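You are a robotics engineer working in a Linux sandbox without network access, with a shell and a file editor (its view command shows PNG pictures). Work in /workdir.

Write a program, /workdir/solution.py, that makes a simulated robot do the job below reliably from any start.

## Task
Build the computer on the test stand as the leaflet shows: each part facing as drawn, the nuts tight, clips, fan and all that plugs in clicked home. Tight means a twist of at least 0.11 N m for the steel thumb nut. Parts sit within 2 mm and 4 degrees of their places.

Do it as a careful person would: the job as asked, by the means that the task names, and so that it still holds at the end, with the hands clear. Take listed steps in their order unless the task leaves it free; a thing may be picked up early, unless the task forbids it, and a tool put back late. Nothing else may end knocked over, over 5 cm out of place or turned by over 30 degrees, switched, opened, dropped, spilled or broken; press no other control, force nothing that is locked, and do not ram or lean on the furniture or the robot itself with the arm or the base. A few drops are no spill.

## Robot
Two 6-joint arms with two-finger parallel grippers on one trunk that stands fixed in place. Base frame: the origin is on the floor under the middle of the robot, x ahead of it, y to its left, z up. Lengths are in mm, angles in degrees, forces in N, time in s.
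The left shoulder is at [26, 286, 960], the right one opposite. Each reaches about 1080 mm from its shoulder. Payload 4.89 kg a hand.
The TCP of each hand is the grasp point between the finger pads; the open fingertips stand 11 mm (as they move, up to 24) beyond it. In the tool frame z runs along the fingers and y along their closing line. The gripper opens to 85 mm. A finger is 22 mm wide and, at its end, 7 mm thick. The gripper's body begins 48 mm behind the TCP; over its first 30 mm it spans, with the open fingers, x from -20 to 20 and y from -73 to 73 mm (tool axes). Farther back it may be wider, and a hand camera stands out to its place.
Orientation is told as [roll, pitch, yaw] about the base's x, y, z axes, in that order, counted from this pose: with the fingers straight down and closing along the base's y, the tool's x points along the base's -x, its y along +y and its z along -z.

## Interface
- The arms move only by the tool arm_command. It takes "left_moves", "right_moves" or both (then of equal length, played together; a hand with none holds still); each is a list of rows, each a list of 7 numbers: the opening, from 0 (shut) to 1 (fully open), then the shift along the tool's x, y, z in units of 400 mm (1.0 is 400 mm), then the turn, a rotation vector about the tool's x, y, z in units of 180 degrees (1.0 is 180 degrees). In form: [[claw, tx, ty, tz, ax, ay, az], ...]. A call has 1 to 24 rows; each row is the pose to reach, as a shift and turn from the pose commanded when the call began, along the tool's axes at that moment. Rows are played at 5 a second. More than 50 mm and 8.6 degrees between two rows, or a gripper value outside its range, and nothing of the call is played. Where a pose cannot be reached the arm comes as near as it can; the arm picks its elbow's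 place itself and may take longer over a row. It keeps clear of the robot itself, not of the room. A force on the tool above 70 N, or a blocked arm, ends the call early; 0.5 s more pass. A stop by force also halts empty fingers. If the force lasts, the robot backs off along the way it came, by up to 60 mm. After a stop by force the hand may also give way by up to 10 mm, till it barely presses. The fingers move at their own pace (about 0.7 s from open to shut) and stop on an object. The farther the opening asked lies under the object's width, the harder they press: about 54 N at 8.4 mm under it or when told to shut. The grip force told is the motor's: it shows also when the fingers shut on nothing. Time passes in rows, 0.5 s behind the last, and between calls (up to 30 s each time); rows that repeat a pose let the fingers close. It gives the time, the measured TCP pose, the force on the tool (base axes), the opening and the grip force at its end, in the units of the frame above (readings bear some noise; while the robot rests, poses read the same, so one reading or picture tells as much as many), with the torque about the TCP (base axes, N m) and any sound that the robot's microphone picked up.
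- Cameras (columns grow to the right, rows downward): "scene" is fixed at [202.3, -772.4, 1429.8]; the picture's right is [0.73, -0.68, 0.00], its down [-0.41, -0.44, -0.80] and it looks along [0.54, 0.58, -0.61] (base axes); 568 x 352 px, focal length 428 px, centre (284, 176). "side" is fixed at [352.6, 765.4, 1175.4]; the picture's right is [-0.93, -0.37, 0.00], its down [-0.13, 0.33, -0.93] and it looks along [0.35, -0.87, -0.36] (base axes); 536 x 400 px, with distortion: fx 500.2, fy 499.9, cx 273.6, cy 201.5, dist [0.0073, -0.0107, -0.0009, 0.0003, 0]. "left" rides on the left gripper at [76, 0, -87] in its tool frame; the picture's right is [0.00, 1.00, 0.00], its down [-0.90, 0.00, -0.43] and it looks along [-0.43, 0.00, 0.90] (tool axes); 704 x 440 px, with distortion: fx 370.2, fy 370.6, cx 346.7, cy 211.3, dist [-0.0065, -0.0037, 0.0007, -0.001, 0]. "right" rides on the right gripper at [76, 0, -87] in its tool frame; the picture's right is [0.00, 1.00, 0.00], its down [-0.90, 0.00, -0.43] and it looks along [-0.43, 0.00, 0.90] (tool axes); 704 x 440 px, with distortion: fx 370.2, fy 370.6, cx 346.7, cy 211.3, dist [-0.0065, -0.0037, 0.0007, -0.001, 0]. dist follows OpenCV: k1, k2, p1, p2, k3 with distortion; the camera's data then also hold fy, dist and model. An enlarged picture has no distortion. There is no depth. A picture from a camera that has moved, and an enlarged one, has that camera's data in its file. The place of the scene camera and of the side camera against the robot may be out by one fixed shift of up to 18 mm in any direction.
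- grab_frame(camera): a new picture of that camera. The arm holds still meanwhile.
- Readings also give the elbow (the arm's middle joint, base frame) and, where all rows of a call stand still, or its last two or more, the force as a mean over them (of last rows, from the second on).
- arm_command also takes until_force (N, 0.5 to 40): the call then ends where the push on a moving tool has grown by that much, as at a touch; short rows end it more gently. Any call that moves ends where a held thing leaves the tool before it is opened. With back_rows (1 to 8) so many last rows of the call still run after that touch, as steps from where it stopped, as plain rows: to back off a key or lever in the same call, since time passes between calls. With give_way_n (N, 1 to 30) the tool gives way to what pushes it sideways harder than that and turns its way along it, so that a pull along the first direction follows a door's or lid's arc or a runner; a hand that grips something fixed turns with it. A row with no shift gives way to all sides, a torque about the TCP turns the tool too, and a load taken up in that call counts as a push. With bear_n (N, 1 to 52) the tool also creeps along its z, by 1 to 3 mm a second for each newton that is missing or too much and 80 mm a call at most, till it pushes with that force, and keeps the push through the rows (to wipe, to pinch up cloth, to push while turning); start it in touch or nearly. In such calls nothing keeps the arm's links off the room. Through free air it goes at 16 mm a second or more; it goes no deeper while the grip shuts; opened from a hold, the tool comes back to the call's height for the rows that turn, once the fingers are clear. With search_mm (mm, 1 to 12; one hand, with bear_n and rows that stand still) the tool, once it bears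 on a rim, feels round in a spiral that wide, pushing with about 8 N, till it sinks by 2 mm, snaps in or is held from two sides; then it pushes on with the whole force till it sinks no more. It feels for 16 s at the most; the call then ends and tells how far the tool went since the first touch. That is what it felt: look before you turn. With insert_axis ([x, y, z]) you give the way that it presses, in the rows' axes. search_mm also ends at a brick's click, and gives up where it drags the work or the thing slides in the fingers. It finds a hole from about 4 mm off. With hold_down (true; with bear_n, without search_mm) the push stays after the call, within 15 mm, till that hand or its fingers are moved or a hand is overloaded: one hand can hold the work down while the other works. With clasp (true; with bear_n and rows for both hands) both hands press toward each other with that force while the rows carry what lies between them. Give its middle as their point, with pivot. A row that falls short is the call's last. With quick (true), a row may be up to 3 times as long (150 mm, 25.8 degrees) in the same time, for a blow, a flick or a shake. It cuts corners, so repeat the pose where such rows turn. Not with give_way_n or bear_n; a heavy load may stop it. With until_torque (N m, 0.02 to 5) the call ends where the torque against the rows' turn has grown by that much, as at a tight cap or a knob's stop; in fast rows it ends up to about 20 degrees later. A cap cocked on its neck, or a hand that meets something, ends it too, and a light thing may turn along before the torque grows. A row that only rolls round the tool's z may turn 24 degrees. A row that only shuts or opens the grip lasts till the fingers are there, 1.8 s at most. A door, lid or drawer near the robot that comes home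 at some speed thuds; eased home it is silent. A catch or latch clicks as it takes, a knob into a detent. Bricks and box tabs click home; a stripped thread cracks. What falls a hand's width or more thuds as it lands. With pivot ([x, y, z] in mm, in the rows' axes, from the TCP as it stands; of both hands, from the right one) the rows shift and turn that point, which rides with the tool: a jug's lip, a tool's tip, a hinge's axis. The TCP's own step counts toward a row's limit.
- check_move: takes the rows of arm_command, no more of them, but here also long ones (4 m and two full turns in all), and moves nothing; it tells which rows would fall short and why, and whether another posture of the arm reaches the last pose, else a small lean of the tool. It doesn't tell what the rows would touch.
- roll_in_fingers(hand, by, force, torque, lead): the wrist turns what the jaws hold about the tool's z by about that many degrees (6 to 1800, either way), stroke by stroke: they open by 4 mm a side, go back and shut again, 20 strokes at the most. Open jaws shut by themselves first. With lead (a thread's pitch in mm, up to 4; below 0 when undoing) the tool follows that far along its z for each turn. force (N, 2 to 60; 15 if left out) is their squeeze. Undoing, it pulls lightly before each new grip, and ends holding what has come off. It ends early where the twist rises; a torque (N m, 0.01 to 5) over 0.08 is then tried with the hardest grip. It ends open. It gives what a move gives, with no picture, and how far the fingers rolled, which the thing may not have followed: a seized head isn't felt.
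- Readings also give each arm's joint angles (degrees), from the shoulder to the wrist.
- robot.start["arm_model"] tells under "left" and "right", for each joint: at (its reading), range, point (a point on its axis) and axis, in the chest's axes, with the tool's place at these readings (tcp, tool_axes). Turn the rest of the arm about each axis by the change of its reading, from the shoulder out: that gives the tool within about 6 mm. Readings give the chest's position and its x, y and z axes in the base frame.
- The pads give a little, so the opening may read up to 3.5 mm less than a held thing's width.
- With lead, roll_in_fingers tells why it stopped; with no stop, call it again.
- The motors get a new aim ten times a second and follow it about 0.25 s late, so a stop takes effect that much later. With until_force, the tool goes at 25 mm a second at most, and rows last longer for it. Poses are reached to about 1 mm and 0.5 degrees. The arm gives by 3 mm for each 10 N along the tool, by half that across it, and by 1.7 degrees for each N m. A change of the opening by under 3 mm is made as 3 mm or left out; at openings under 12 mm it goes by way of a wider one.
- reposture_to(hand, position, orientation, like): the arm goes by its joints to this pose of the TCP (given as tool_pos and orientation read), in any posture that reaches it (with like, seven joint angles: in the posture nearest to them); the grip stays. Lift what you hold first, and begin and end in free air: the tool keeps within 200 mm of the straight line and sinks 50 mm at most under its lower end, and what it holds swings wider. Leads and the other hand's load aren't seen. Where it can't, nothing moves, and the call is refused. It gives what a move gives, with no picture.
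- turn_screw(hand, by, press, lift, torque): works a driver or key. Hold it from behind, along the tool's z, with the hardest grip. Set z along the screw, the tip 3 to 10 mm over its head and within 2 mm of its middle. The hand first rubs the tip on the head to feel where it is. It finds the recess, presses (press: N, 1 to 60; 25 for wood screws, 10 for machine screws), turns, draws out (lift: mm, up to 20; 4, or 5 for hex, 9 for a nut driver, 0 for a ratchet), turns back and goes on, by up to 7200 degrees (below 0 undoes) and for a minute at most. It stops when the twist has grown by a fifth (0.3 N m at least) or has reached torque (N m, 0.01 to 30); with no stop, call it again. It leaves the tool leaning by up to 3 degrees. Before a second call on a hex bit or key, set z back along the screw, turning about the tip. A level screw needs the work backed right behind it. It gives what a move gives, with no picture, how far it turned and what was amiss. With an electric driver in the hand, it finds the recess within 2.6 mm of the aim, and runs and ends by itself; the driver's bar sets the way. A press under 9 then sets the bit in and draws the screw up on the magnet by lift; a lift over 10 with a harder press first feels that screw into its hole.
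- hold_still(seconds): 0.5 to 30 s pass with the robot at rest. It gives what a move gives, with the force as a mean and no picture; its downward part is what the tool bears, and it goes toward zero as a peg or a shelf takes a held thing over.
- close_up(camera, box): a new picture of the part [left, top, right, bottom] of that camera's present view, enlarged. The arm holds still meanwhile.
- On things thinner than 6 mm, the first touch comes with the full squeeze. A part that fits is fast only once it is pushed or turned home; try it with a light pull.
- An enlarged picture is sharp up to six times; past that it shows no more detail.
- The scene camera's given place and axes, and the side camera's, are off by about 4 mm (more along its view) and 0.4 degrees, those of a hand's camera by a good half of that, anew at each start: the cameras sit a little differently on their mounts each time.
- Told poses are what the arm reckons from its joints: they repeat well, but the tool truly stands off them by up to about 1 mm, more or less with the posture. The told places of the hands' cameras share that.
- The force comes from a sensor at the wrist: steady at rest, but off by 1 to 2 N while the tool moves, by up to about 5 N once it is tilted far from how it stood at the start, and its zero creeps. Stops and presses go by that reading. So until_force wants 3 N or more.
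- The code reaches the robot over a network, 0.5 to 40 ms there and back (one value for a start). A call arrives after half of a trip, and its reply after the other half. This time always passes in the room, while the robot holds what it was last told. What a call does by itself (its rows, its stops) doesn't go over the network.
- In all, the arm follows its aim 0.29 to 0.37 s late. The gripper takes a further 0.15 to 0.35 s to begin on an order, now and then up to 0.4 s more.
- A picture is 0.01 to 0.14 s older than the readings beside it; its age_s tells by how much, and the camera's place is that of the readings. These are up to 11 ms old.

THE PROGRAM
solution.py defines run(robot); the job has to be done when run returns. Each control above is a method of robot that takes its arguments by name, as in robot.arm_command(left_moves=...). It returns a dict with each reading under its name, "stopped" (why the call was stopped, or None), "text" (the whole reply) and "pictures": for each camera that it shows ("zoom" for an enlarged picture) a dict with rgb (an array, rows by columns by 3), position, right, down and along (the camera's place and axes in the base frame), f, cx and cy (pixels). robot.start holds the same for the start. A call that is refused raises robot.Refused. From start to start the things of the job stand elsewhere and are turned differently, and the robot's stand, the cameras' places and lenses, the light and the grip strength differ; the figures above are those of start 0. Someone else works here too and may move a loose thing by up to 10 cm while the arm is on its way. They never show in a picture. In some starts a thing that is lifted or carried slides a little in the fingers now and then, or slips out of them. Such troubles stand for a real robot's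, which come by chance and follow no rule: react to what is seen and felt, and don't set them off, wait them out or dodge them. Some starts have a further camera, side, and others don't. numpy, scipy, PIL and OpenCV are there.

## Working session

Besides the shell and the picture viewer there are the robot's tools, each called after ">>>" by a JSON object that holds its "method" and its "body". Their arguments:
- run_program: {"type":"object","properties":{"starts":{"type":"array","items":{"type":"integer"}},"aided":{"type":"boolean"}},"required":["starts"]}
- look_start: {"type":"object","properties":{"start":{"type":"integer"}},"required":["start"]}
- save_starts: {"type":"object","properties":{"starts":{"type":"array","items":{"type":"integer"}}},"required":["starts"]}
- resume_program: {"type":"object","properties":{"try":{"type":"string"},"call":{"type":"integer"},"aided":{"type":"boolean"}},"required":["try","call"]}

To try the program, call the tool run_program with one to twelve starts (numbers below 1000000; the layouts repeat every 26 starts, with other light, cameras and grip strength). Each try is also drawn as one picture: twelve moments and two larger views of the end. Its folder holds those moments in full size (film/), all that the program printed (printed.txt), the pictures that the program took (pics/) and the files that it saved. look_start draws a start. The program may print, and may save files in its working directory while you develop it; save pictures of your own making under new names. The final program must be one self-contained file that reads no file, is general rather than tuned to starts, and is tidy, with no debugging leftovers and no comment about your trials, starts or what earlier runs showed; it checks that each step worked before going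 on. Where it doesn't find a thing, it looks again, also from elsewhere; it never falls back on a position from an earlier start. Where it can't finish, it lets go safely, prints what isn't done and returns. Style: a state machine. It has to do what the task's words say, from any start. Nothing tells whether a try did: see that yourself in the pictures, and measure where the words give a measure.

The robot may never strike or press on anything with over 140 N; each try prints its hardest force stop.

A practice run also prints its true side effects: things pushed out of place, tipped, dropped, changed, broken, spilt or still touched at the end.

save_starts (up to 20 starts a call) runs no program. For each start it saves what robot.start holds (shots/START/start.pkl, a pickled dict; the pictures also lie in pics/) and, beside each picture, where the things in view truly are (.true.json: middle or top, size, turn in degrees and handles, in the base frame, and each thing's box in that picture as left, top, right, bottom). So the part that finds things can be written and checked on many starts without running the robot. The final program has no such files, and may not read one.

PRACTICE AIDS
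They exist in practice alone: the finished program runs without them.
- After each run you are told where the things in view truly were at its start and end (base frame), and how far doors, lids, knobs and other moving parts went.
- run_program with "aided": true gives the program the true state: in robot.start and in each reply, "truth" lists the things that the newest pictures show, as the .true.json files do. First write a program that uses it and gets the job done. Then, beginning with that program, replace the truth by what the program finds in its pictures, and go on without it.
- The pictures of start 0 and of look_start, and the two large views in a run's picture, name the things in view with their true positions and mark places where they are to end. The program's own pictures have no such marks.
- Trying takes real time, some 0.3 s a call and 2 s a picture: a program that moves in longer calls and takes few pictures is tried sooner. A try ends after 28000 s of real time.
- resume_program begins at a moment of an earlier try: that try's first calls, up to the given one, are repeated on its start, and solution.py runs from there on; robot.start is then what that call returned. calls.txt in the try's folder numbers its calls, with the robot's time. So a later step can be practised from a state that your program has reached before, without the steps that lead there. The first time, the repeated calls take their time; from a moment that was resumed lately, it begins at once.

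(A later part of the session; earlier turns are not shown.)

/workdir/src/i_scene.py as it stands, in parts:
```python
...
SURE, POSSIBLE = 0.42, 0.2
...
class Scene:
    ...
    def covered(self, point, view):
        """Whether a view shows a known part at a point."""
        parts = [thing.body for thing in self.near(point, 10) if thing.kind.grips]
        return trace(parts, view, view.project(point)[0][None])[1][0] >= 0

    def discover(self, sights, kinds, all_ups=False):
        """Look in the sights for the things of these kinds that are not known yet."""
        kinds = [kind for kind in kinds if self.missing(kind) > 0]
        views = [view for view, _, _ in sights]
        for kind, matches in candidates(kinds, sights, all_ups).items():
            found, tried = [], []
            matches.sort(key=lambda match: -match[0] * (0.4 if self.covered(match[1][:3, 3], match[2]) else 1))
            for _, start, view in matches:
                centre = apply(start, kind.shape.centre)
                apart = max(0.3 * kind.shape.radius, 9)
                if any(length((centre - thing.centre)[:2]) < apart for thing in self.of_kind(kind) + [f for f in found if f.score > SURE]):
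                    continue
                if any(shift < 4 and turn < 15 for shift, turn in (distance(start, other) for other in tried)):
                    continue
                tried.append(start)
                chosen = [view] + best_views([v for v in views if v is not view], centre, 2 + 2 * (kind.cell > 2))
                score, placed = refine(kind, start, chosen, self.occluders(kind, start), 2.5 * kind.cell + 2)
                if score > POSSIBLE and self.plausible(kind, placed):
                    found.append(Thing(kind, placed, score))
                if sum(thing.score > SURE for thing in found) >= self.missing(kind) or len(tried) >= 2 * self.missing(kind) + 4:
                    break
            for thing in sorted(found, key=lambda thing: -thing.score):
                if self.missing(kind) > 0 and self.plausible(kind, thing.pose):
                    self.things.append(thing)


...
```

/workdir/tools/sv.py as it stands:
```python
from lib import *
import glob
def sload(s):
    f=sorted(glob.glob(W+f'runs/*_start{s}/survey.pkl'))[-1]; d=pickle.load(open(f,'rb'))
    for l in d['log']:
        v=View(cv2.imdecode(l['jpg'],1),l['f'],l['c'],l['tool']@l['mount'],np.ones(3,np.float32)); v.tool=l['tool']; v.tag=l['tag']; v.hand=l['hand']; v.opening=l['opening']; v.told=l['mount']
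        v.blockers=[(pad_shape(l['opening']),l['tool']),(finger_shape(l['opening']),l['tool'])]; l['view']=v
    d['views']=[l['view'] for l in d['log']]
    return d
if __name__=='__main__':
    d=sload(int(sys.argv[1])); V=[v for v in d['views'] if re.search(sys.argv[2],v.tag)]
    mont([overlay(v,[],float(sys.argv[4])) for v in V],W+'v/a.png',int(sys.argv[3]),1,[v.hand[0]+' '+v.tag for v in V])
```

```bash
cd /workdir; export OMP_NUM_THREADS=1; python - <<'E'
def sub(f,a,b):
    s=open(f).read(); assert a in s,(f,a); open(f,'w').write(s.replace(a,b))
sub('src/i_scene.py','''                if score > POSSIBLE and''','''                score *= 0.6 if kind.cell == 1 and self.covered(centre, view) else 1
                if score > POSSIBLE and''')
E
cd tools; python t_det.py d 4 | cut -c1-300; cat ../exp/base.py | head -150; ls ../exp
```

```text
4 5.8 5.8 miss1 [] miss [] low [('memory module', 0.24), ('memory module', 0.23), ('power module', 0.38), ('processor', 0.33), ('coin cell', 0.31)] err []
S={k:globals()[k+'_shape']() for k in 'board stand nut processor stick cooler clip fan memory power network graphics diagnostic cell beeper'.split()}
class X:
    """experiment helper"""
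    def __init__(s,robot,state=None):
        if state is not None:
            robot.start=dict(state['start'],**{k:v for k,v in robot.start.items() if k not in('pictures','truth','arm_model')})
        s.r=Rec(robot); s.arms={n:Arm(s.r,n) for n in('left','right')}; s.L,s.R=s.arms['left'],s.arms['right']; s.d={}
        s.start={k:robot.start[k] for k in robot.start}; s.start['pictures']={h:dict(robot.start['pictures'][h],rgb=robot.start['pictures'][h]['rgb']) for h in('left','right')}
        s.fixed=[Boxes.at([((600,1300),(-1500,1500),(0,740)),((1190,1400),(-1500,1500),(0,2000)),((985,1200),(-310,90),(740,840)),((1020,1200),(-310,90),(740,1010)),((690,1200),(580,1100),(740,1150))],np.eye(4),0)]
        s.low=Boxes.at([((600,1300),(-1500,1500),(0,800))],np.eye(4),0)
        if state is not None:
            s.d=state['d']; s.r.n=state['n']
            for n,a in s.arms.items(): a.__dict__.update(state[n]); a.aim=pose(a.aim[:3,3],rot_from_vector(rot_vector(a.aim)))
    def save(s,tag):
        st=dict(d=s.d,n=s.r.n,start=s.start)
        for n,a in s.arms.items(): st[n]={k:getattr(a,k) for k in('aim','asked','told_mount','mount','gain')}
        pickle.dump(st,open(f'state_{tag}.pkl','wb')); print('== saved',tag,'call',s.r.n)
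    def other(s,a): return s.L if a is s.R else s.R
    def go(s,a,T,op=None,rest=3,must=True):
        if max(distance(a.aim,a.pose)[0]/1.5,distance(a.aim,a.pose)[1])>1: print('resync',distance(a.aim,a.pose)); a.rest(2); a.aim=a.pose
        o=s.other(a); obs=Boxes.joined(s.fixed+[s.low,o.boxes([o.kinematics.solve(o.aim)])])
        p=find_route(a,a.aim,T,obs,a.opening if op is None else max(op,a.opening),None)
        if p is None:
            if must: raise RuntimeError('no route '+show(T))
            return False
        st=a.play([a.kinematics.forward(q) for q in p[1:]]+[T]*rest,op)
        if st: print('STOP',st)
        return True
    def above(s,a,T,op=None,z=900):
        """to T by way of straight up and down"""
        s.up(a,z)
        while a.posture(shifted(T,EZ*max(0,z-T[2,3]))) is None and z>T[2,3]: z-=10
        s.go(a,shifted(T,EZ*max(0,z-T[2,3])),op,0); return a.line(T,25,rest=3)
    def up(s,a,z):
        while z>a.aim[2,3] and a.posture(shifted(a.aim,EZ*(z-a.aim[2,3]))) is None: z-=10
        if a.aim[2,3]<z: a.line(shifted(a.aim,EZ*(z-a.aim[2,3])),30)
    def home(s,a,az=-10):
        s.up(a,900)
        s.go(a,a.kinematics.forward(vec(az,-20,100,88,90,0)),rest=0)
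    def calib(s,B):
        for a in s.arms.values(): s.home(a)
        for a in s.arms.values():
            pads=[];cal=[]
            for op in(70,25):
                a.rest(5,op); pads.append(a.look(apply(a.pose,[0,0,5]),max(22,op*.42)))
            a.rest(3,85); P=B[:3,3]+EZ*10; az=heading(a.kinematics.base-P)
            for tilt,da in((30,-70),(25,0),(30,70)):
                for T in viewpoints(a,P,tilt,az+da,300)[:5]:
                    if s.go(a,T,must=False): cal.append(a.look()); break
            v=cal[1]; px=v.project(apply(B,[(x,y,6) for x in range(-80,81,10) for y in range(-60,61,10)]))[0].astype(int)
            a.gain[:]=np.array(PLATE)/np.median(v.rgb[px[:,1],px[:,0]],0)
            b=calibrate(a,pads,cal,fit_shape(S['stand'],B,cal,30,finest=4).pose,(8,5,3,2,1.2,.8))
            s.d['B'+a.name]=b; print(a.name,'gain',a.gain,'mount',show(inverse(a.told_mount)@a.mount),'stand',show(b)); s.home(a)
    def truth(s,name,near=None):
        c=[t for t in s.start['truth'] if name in t['name']]
        return c[0] if near is None else min(c,key=lambda t:np.linalg.norm(np.array(t['centre'][:2])-near))
    def locate(s,a,kind,centre,Rs,rng=170,reach=5,views=((25,-50),(25,50)),name=None,yaw0=0):
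        sh=S[kind]; centre=np.array(centre,float); V=[]; az=heading(a.kinematics.base-centre)
        s.up(a,880)
        for tilt,da in views:
            for T in viewpoints(a,centre,tilt,az+da,max(rng,260))[:8]:
                if s.go(a,T,85,must=False): V.append(a.look(centre,sh.radius+12)); break
        if name:
            c=[t for t in s.r.last.get('truth',[]) if name in t['name']]
            if c:
                t=min(c,key=lambda t:np.linalg.norm(t['centre']-centre))
                if np.linalg.norm(t['centre']-centre)>6 and np.linalg.norm(t['centre']-centre)<110:
                    print('MOVED',t); return s.locate(a,kind,t['centre'],[rot(EZ,t['yaw']-yaw0)@R for R in Rs],rng,reach,views)
        F=sorted((fit_shape(sh,pose(centre-R@sh.centre,R),V,reach,budget=250) for R in Rs),key=lambda f:-f.quality)
        print(kind,'located',show(F[0].pose),[round(f.quality,2) for f in F[:4]]); shot(kind,V[0],[(sh,F[0].pose)]); return F[0].pose
    def best(s,a,Ts):
        c=[(abs(q[5])-2*min(a.kinematics.margin(q),15),k) for k,T in enumerate(Ts) if (q:=a.posture(T)) is not None]
        return Ts[min(c)[1]]
    def grasp_pose(s,tip,z,y,w): return pose(np.array(tip,float)-unit(z)*fingertip_reach(w),frame_zy(z,y))
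    def pick(s,a,T,w,part,extra=10,grip=0):
        s.above(a,shifted(T,-T[:3,2]*25),min(85,w+extra)); st=a.line(T,8,rest=2,until_force=8)
        if st: print('pick stop',st,a.pose[:3,3]-T[:3,3])
        a.rest(4,grip); print('  grip',a.opening,a.grip_force,'F',a.force,'err',a.pose[:3,3]-T[:3,3])
        return inverse(a.pose)@part
    def snd(s,a):
        return ' | '.join(l for l in a.text.splitlines() if not re.match('t:|left_|right_|chest|left joints|right joints',l))
    def say(s,a,tag): print(f'  [{s.r.n}]',tag,'pos',a.pose[:3,3],'F',a.force,'T',a.torque,'op',a.opening,a.grip_force,s.snd(a))
def yaws(y,n,R=np.eye(3)): return [rot(EZ,y+360/n*k)@R for k in range(n)]
def state(run,tag): return pickle.load(open(f'/workdir/runs/{run}/state_{tag}.pkl','rb'))

def fit_pair(a,sh,hold,ref,refpose,views,point,radius=75,others=(),reach=2.5):
    p=a.pose@hold
    for r in(reach,0.8):
        g=fit_shape(ref,refpose,views,r,(refpose,stiffness(1.5,0.4)),[(sh,p)]+list(others),(point,radius))
        f=fit_shape(sh,p,views,r,(a.pose@hold,stiffness((1.5,.4,1.5),(1,3,1),a.pose)),[(ref,g.pose)]+list(others)); p=f.pose; refpose=g.pose
    return f,g
def reach_exactly(a,T,way):
    for k in range(3):
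        a.line(T,8,rest=3); e=a.pose[:3,3]-T[:3,3]; r=rot_vector(a.pose@inverse(T)); print('    exact',e,r)
        if np.linalg.norm(e-way*(e@way))<0.6 and np.linalg.norm(r)<0.45: break
        a.aim=blend(a.aim,a.pose,0.6)
def near_pick(x,a,kind,name,centre,Rs,grasps,w,extra=10,grip=0,lift=40):
    """grasps: list of tool poses in the part frame"""
    sh=S[kind]
    for k in range(3):
        p=x.locate(a,kind,centre,Rs) if k==0 else p
        C=[g for g in grasps(p) if a.posture(p@g) is not None]; T=x.best(a,[p@g for g in C])
        x.above(a,shifted(T,EZ*30),min(85,w+extra)); v=a.look(apply(p,sh.centre),sh.radius+12); f=fit_shape(sh,p,[v],2,(p,stiffness(1,1)))
        print('  near',np.round(f.quality,2),change_between(p,f.pose,apply(p,sh.centre)))
        if f.quality>0.3: break
        t=min([t for t in x.r.last['truth'] if name in t['name']] or [None],key=lambda t:t and np.linalg.norm(t['centre']-np.array(centre))); print('MOVED',t)
        if t: centre=t['centre']; p=x.locate(a,kind,centre,[rot(EZ,t['yaw']+k*90) for k in range(4)])
    T=f.pose@inverse(p)@T; st=a.line(T,8,rest=2,until_force=8)
    if st: print('pick stop',st,a.pose[:3,3]-T[:3,3])
    a.rest(4,grip); hold=inverse(a.pose)@f.pose; x.say(a,'grip')
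    st=a.line(shifted(T,EZ*8),2,until_force=25); x.say(a,'lifted'); a.line(shifted(T,EZ*lift),15)
    return hold
def hover(x,a,kind,hold,seat,h,others=(),sym=(0,),radius=75):
    sh=S[kind]; b=x.d['board']
    opts=[b@seat@pose(rotation=rot(EZ,y)) for y in sym]; T=x.best(a,[shifted(G,EZ*h)@inverse(hold) for G in opts]); rel=inverse(b)@shifted(T@hold,-EZ*h)
    x.above(a,T,z=T[2,3]+60); P=apply(b@rel,[0,0,h/2+4]); v=a.look(P,max(45,sh.radius*.8))
    f,g=fit_pair(a,sh,hold,S['board'],b,[v],P,radius,[(S[k],b@t) for k,t in x.d.get('in',[])]); shot(kind+'_hover',v,[(sh,f.pose),(S['board'],g.pose)])
    print('  part',np.round(f.quality,2),show(inverse(hold)@inverse(a.pose)@f.pose),f.spread,'\n  board',np.round(g.quality,2),change_between(b,g.pose,P),g.spread)
    hold=inverse(a.pose)@f.pose; G=g.pose@rel; reach_exactly(a,shifted(G,EZ*h)@inverse(hold),-EZ); return hold,G
def push(x,a,hold,G,forces=(4,10,15),depth=14):
    for F in forces:
        p=apply(inverse(G),(a.pose@hold)[:3,3]); st=a.line(shifted(a.aim,-EZ*(p[2]+depth)),3,until_force=F)
        print(f'  [{x.r.n}] push',F,'at',apply(inverse(G),(a.pose@hold)[:3,3]),'F',a.force,'T',a.torque,x.snd(a)[:200].replace('the force on the tool changed by as much as was asked; the commanded pose now lies on the row\'s line, as far along as the tool got',''))
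def check(x,a,kind,G,w):
    a.rest(3,min(85,w+8)); a.line(shifted(a.aim,EZ*25),12,rest=3); v=a.look(apply(G,S[kind].centre),max(45,S[kind].radius*.8)); b=x.d['board']
    f=fit_shape(S[kind],G,[v],3,(G,stiffness((.4,.4,3),(2,2,1))),[(S['board'],b)]); g=fit_shape(S['board'],b,[v],2,(b,stiffness(1.5,.4)),[(S[kind],f.pose)],(G[:3,3],75))
    print('  seated',kind,show(inverse(g.pose)@f.pose),np.round([f.quality,g.quality],2)); shot(kind+'_in',v,[(S[kind],f.pose),(S['board'],g.pose)]); x.d.setdefault('in',[]).append((kind,inverse(g.pose)@f.pose))
def bear(x,a,hold,G,forces,**k):
    for F in forces:
        t=x.r.last['t']; a.play([a.aim]*5,bear_n=F,**k); print(f'  [{x.r.n}] bear',F,'at',apply(inverse(G),(a.pose@hold)[:3,3]),'F',a.force,'T',a.torque,'dt',round(x.r.last['t']-t,1),x.snd(a)[:200]); a.aim=shifted(a.pose,a.pose[:3,2]*0.3*abs(a.force[2]))
        if 'click' in a.text: break
def unload(a): 
    a.line(shifted(a.aim,EZ*0.3*a.force[2]),8,rest=2); print('   unloaded',a.force); a.aim=a.pose
base.py
dev.py
e1.py
e2.py
e3.py
e4.py
e5.py
e6.py
e7.py
e8.py
survey.py
```

View /workdir/v/a.png

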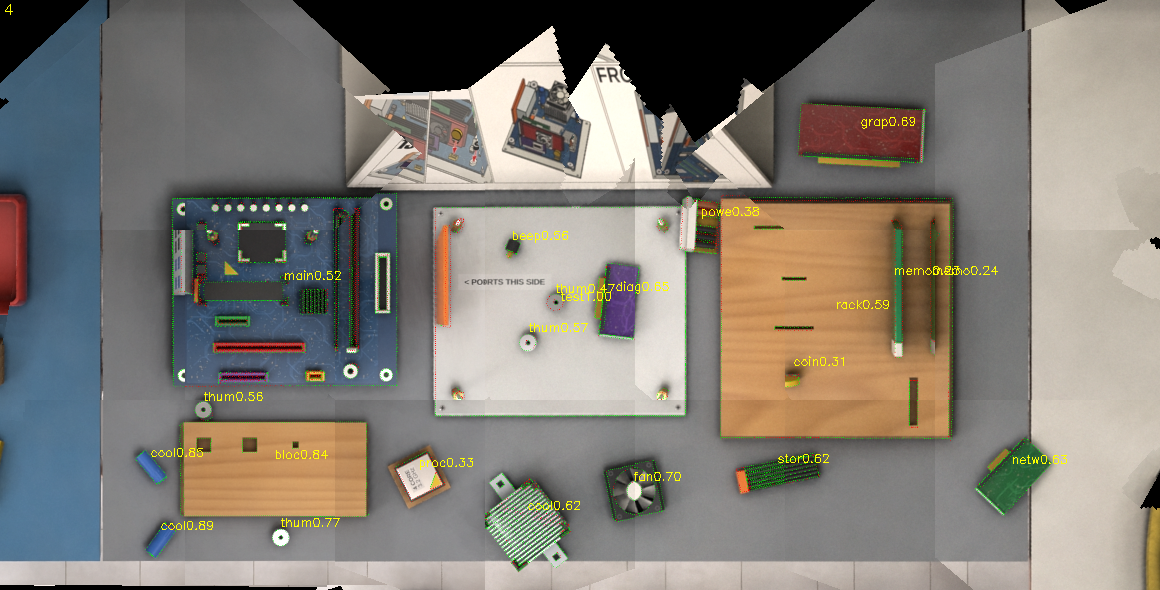

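```bash
cd /workdir; cat exp/dev.py; grep -l "until_torque" exp/*.py; cat exp/e4.py | cut -c1-260; cat exp/survey.py | cut -c1-260; cat tools/build.py
```

```text
import pickle,time,zlib,re,sys,traceback
import warnings; warnings.simplefilter('ignore')
np.set_printoptions(suppress=True,linewidth=200,precision=2)
class Rec:
    """records replies; pictures as png"""
    def __init__(s,robot): s.r=robot; s.start=robot.start; s.Refused=robot.Refused; s.n=0; s.log=[]; s.last=None
    def __getattr__(s,name):
        f=getattr(s.r,name)
        def call(**k):
            s.n+=1; rep=f(**k); s.last=rep; return rep
        return call
def eul(T): return np.round(Rotation.from_matrix(T[:3,:3]).as_euler('xyz',degrees=True),2)
def show(T): return f'{np.round(T[:3,3],2)} {eul(T)}'
def overlay(view,bodies,gamma=0.75):
    im=(255*np.clip((view.rgb*view.gain)[:,:,::-1]/255.,0,1)**gamma).astype(np.uint8)
    for k,(sh,T) in enumerate(bodies):
        s=EdgeSamples(sh,T,view,0.3,[b for j,b in enumerate(bodies) if j!=k],budget=4000)
        if not s.count: continue
        for p,g in zip(s.pixels,s.agreement(1.5)):
            x,y=int(round(p[0])),int(round(p[1]))
            if 0<=y<im.shape[0] and 0<=x<im.shape[1]: im[y,x]=(0,255,0) if g>0.25 else (0,0,255)
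    return im
_shots=[0]
def shot(tag,view,bodies=()):
    _shots[0]+=1; cv2.imwrite(f'o{_shots[0]:03d}_{tag}.jpg',overlay(view,list(bodies)),[1,92])
exp/e5.py
exp/e6.py
def run(robot):
    x=X(robot,state('021_start0','seated')); a=x.R; x.d['board']=x.d['Bright']@pose([0,0,20.4])
    def nutg(p): return [x.grasp_pose((0,0,1.5),-EZ,direction(y),16) for y in range(0,360,30)]
    hold=near_pick(x,a,'nut','nut',(627,-105,745),yaws(0,1),nutg,16)
    hold,G=hover(x,a,'nut',hold,pose([103,-83,0]),12,sym=range(0,360,30)); x.d['hold']=hold; x.d['G']=G; x.save('nuthover')
    push(x,a,hold,G,(4,)); x.save('nuttouch')
    for k in range(4):
        rep=x.r.roll_in_fingers(hand='right',by=1000,force=15,torque=0.15,lead=0.7); a._read(rep); a.aim=a.pose; a.asked=a.opening
        print('  at',apply(inverse(G),(a.pose@hold)[:3,3]),heading(a.pose[:3,1]),'t',rep['t']); x.say(a,'roll')
        v=a.look(G[:3,3],25); f=fit_shape(S['nut'],G@pose([0,0,3]),[v],4,(G,stiffness((.3,.3,5),(2,2,1)))); print('  nut',apply(inverse(G),f.pose[:3,3]),f.quality); shot('roll',v,[(S['nut'],f.pose)])
        if 'twist' in rep['text'] and 'no stop' not in rep['text'] and k>0 and f.pose[2,3]-G[2,3]<0.7: break
    a.rest(3,30); x.up(a,850); x.save('nut1')
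import pickle,time
def run(robot):
    t0=time.time()
    arms={n:Arm(robot,n) for n in('left','right')}; log=[]
    def rec(a,tag,*k):
        v=a.look(*k); log.append(dict(tag=tag,hand=a.name,jpg=cv2.imencode('.png',v.rgb)[1],f=v.focal,c=v.centre,tool=v.tool,mount=a.told_mount,opening=a.opening))
    d=[t['centre'] for t in robot.start['truth'] if 'memory' in t['name']][0]
    B=pose([661,505,740],rot(EZ,-41)) if d[1]>0 else pose([925,-170,740],rot(EZ,-90)) if d[0]>930 else pose([865,-120,740],rot(EZ,-90))
    Wd=B@inverse(pose([865,-120,740],rot(EZ,-90)))
    fixed=[Boxes.at([((600,1300),(-1500,1500),(0,830)),((1190,1400),(-1500,1500),(0,2000)),((985,1200),(-310,90),(740,840)),((1020,1200),(-310,90),(740,1010)),((690,1200),(580,1100),(740,1150))],Wd,0)]
    def go(a,T,op=None):
        o=arms['left' if a.name=='right' else 'right']
        obs=Boxes.joined(fixed+[o.boxes([o.kinematics.solve(o.aim)])])
        p=find_route(a,a.aim,T,obs,85,None)
        if p is None: return False
        s=a.play([a.kinematics.forward(q) for q in p[1:]]+[T]*3,op)
        if s: print('STOP',s)
        return True
    def home(a,az): return a.kinematics.forward(vec(az,-20,100,88,90,0))
    for a in arms.values():
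        print(a.name,np.round(home(a,0)[:3,3]),go(a,home(a,0)))
    for a in arms.values():
        for az in (-40,-5,30):
            ok=go(a,home(a,az)) ; rec(a,f'high{az}')
            if not ok: print('fail',az)
        go(a,home(a,-10))
    for a in arms.values():
        for op in (85,40,15):
            a.rest(5,op); rec(a,f'pads{op}',apply(a.pose,[0,0,5]),max(22,op*0.42))
        a.rest(4,85)
    todo=[(x,y) for k,y in enumerate((330,180,30,-120,-270,-420,-570)) for x in (690,860,1030)[::1 if k%2 else -1] if not(x>1000 and -300<y<100)]
    for a in arms.values():
        for x,y in list(todo):
            P=apply(Wd,[x,y,740])
            if a.name=='left' and P[1]<-100: continue
            az=heading(a.kinematics.base-P); done=False
            for tilt in (0,15,30,42):
                for T in viewpoints(a,P,tilt,az,255)[:5]:
                    if go(a,T): rec(a,f's{x}_{y}_{tilt}'); done=True; break
                if done: todo.remove((x,y)); break
        P=B[:3,3]+EZ*10; az=heading(a.kinematics.base-P)
        for tilt,da in ((35,-70),(40,0),(35,70)):
            for T in viewpoints(a,P,tilt,az+da,300)[:5]:
                if go(a,T): rec(a,f'cal{da}'); break
        go(a,home(a,-10))
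    print('left over',todo,len(log),time.time()-t0,time.process_time())
    pickle.dump(dict(log=log,truth=robot.start['truth'],B=B),open('survey.pkl','wb'))
"""build.py [extra files...]: concatenates src/*.py (+ extras) into solution.py"""
import sys,glob,re
s=''.join(open(f).read() for f in sorted(glob.glob('/workdir/src/*.py')))
s=re.sub(r'\bP\((-?[\d.]+)\)',r'\1',s)
for f in sys.argv[1:]: s+='\n\n'+open(f).read()
compile(s,'solution.py','exec'); open('/workdir/solution.py','w').write(s); print(s.count('\n'),'lines')
```

```bash
cd /workdir; cat exp/e5.py exp/e6.py | cut -c1-300; ls runs | tail -45 | tr '\n' ' '; for r in $(grep -l "until_torque" runs/*/solution.py | tail -2); do d=$(dirname $r); echo $d; grep -v "^$" $d/printed.txt | tail -22 | cut -c1-330; done
```

```text
def run(robot):
    x=X(robot,state('022_start0','nut1')); a=x.R; x.d['in']=[('nut',pose([103,-83,0]))]
    def nutg(p): return [x.grasp_pose((0,0,1.5),-EZ,direction(y),16) for y in range(0,360,30)]
    hold=near_pick(x,a,'nut','nut',(632,-62,745),yaws(0,1),nutg,16)
    hold,G=hover(x,a,'nut',hold,pose([-103,-83,0]),12,sym=range(0,360,30))
    push(x,a,hold,G,(4,)); c=G[:3,3]
    def stroke(T,ang,step,grip,**k):
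        P=[turned(T,EZ,-t,c) for t in np.linspace(0,ang,math.ceil(ang/step)+1)[1:]]
        a.play([T]*3,grip); t0=a.torque[2]; st=a.play(P+[P[-1]]*2,**k); return st,t0
    T=a.aim; st,_=stroke(T,90,20,None); x.say(a,'first'); a.rest(3,21)
    T=x.grasp_pose(c+EZ*2.0,-EZ,T[:3,1],16); T=turned(T,EZ,40,c); a.line(T,8,8)
    for k in range(26):
        st,t0=stroke(T,120,20,12.5,until_torque=0.1); print(k,'t',x.r.last['t'],'turn',round(wrap(heading(T[:3,1])-heading(a.pose[:3,1]))),t0,a.torque,a.force,a.opening,a.grip_force,x.snd(a)[:90])
        if st: break
        a.play([a.aim]*3+line_of_poses(a.aim,T,20,20)+[T],21)
        if k%4==0:
            v=a.look(G[:3,3],25); f=fit_shape(S['nut'],G@pose([0,0,3]),[v],4,(G,stiffness((.3,.3,5),(2,2,1)))); print('  nut',apply(inverse(G),f.pose[:3,3]),f.quality)
    a.rest(3,21); a.line(T,8,8); a.rest(4,0); x.save('nut2snug')
    for k in range(1,16):
        ang=[0,2,4,6,9,12,16,20,25,30,40,50,70,90,120,150][k]; a.line(turned(T,EZ,-ang,c),8,5,rest=3); print(ang,round(wrap(heading(T[:3,1])-heading(a.pose[:3,1])),1),a.torque,a.force,x.snd(a))
    a.rest(3,30); x.up(a,850)
    def two(w,z,ax): return lambda p:[x.grasp_pose((0,0,z),-EZ,s*k,w) for s in(1,-1) for k in ax]
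    hold=near_pick(x,a,'processor','processor',(699,20,755.5),yaws(1,4),two(37.5,0.8,(EX,EY)),37.5)
    hold,G=hover(x,a,'processor',hold,pose([*PROCESSOR_AT,3]),7); push(x,a,hold,G,(4,10)); check(x,a,'processor',G,37.5); x.save('cpu')
def run(robot):
    x=X(robot,state('023_start0','cpu')); a=x.R; c=apply(x.d['board'],[-103,-83,0]); c[:2]=781.6,-16.7
    T=x.grasp_pose(c+EZ*2.0,-EZ,direction(160),16); x.above(a,shifted(T,EZ*20),24); a.line(T,8,rest=2)
    def yaw():
        a.look(c,25); return [t['yaw'] for t in x.r.last['truth'] if 'nut' in t['name'] and np.linalg.norm(np.array(t['centre'][:2])-c[:2])<5]
    def stroke(ang,step,grip,**k):
        T=a.aim; P=[turned(T,EZ,-t,c) for t in np.linspace(0,ang,math.ceil(abs(ang)/step)+1)[1:]]
        a.play([T]*3,grip); t0=a.torque[2]; st=a.play(P,**k); print(ang,k,'grip',a.opening,a.grip_force,'turn',round(wrap(heading(T[:3,1])-heading(a.pose[:3,1])),1),t0,a.torque[2],'stop' if st else '',x.snd(a)[60:],'nut yaw',yaw())
    print(yaw())
    for lim in(.3,.45,.6,.8): stroke(30,3,0,until_torque=lim)
    a.rest(3,22); print(yaw())
    for lim in(.08,.14,.2,.3,.45): stroke(-24,2,0,until_torque=lim)
    stroke(-40,4,0)
    for k in range(5): stroke(20,4,12.5)
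    for k in range(3): stroke(12,3,9.5)
    for k in range(2): stroke(12,3,0)
    a.rest(3,30); x.up(a,850); x.save('nuttest')
008_start1 009_start21 010_start0 010_start2 011_start0 011_start2 011_start8 012_start0 012_start9 013_start1 013_start10 013_start11 013_start12 013_start13 013_start2 013_start3 013_start4 013_start5 013_start6 013_start7 013_start8 014_start14 014_start15 014_start16 014_start17 014_start18 014_start19 014_start20 014_start21 014_start22 014_start23 014_start24 014_start25 015_start0 016_start0 017_start0 018_start0 019_start0 020_start0 021_start0 022_start0 023_start0 024_start0 025_start0 026_start0 runs/023_start0
16 15.6 [-0.07  0.02  0.13] [ 0.6 -0.1 -0.3] 
20 19.5 [0.02 0.14 0.16] [ 1.  -0.2 -0.9] 
25 24.4 [ 0.08 -0.01  0.16] [ 0.1 -0.6 -0.8] 
30 29.4 [-0.16  0.05  0.17] [ 0.8 -0.1 -0.3] 
40 39.3 [ 0.23 -0.03  0.19] [ 0.3 -0.9 -0.6] 
50 49.2 [ 0.31 -0.01  0.2 ] [-0.1 -1.6 -0.2] 
70 69.5 [-0.13  0.05  0.05] [ 1.4 -0.3 -0.5] 
90 89.8 [ 0.03  0.08 -0.05] [ 1.7 -0.1 -0.6] 
120 119.5 [ 0.22 -0.08  0.07] [-0.4 -1.  -0.1] 
150 149.1 [ 0.04 -0.15  0.2 ] [ 1.   0.3 -0.8] 
processor located [698.81  20.42 754.15] [-1.24  1.65  0.61] [0.69, 0.61, 0.6, 0.6]
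  near 0.74 [ 0.17 -0.28 -0.82  0.63  0.35 -0.02]
  [220] grip pos [700.3  20.4 778.7] F [-0.6 -1.1  3.6] T [ 0.14 -0.02 -0.01] op 33.2 53.9 
  [221] lifted pos [700.3  20.5 784.7] F [ 0.9  0.6 -1.4] T [-0.05  0.12  0.  ] op 33.2 53.4 
  part 0.55 [ 0.36 -0.19  0.29] [-0.33 -0.24 -0.6 ] [0.09 0.27 0.4  0.44 0.64 0.38] 
  board 0.57 [-0.71 -0.18  0.16 -0.51  0.16  0.15] [0.06 0.09 0.14 0.13 0.13 0.08]
    exact [0.91 1.16 0.06] [-0.21 -0.12  0.14]
    exact [ 0.11  0.16 -0.14] [0.18 0.19 0.14]
  [229] push 4 at [-0.02  0.53  2.86] F [ 1.1 -0.8 -0.4] T [0.05 0.12 0.  ] stopped in row 3 (right hand): 
  [230] push 10 at [1.01 0.15 1.36] F [ 0.2 -2.5 -0.8] T [-0.02  0.06 -0.02] stopped in row 4 (right hand): 
  seated processor [-22.36  47.6    3.93] [-1.37  0.85  0.34] [0.61 0.63]
== saved cpu call 233
runs/024_start0
30 {'until_torque': 0.3} grip 14.9 53.4 turn 6.0 -0.07 -0.09 stop  asked; the commanded pose is now the measured one nut yaw [133.0]
30 {'until_torque': 0.45} grip 15.1 54.5 turn 2.8 -0.06 -0.02 stop  asked; the commanded pose is now the measured one nut yaw [133.0]
30 {'until_torque': 0.6} grip 15.7 53.6 turn 29.8 0.03 0.02   nut yaw [132.0]
30 {'until_torque': 0.8} grip 15.9 53.1 turn 29.3 -0.06 0.28   nut yaw [131.0]
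[131.0]
-24 {'until_torque': 0.08} grip 15.9 53.9 turn -0.8 0.06 0.32 stop  asked; the commanded pose is now the measured one nut yaw [131.0]
-24 {'until_torque': 0.14} grip 15.9 53.6 turn -0.8 0.18 0.35 stop  asked; the commanded pose is now the measured one nut yaw [131.0]
-24 {'until_torque': 0.2} grip 14.9 54.0 turn -15.5 0.14 0.2 stop t asked; the commanded pose is now the measured one nut yaw [131.0]
-24 {'until_torque': 0.3} grip 14.9 53.8 turn -1.6 0.13 0.12 stop  asked; the commanded pose is now the measured one nut yaw [131.0]
-24 {'until_torque': 0.45} grip 15.1 53.7 turn -3.1 0.03 0.01 stop  asked; the commanded pose is now the measured one nut yaw [131.0]
-40 {} grip 15.1 53.8 turn -39.7 -0.13 -0.09   nut yaw [171.0]
20 {} grip 15.1 23.6 turn 19.9 -0.07 0.2   nut yaw [161.0]
20 {} grip 15.9 21.3 turn 20.2 0.09 0.05   nut yaw [161.0]
20 {} grip 14.9 17.4 turn 20.1 -0.02 0.09   nut yaw [161.0]
20 {} grip 15.9 22.1 turn 20.2 0.03 0.11   nut yaw [161.0]
20 {} grip 15.1 18.5 turn 20.3 0.07 -0.05   nut yaw [161.0]
12 {} grip 15.1 30.6 turn 11.8 -0.03 0.21   nut yaw [158.0]
12 {} grip 15.7 33.8 turn 12.0 0.11 0.19   nut yaw [156.0]
12 {} grip 15.9 34.0 turn 11.9 0.07 0.12   nut yaw [156.0]
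12 {} grip 15.1 53.8 turn 12.2 0.0 -0.01   nut yaw [156.0]
12 {} grip 14.9 53.5 turn 11.5 -0.14 0.26   nut yaw [153.0]
== saved nuttest call 302
```

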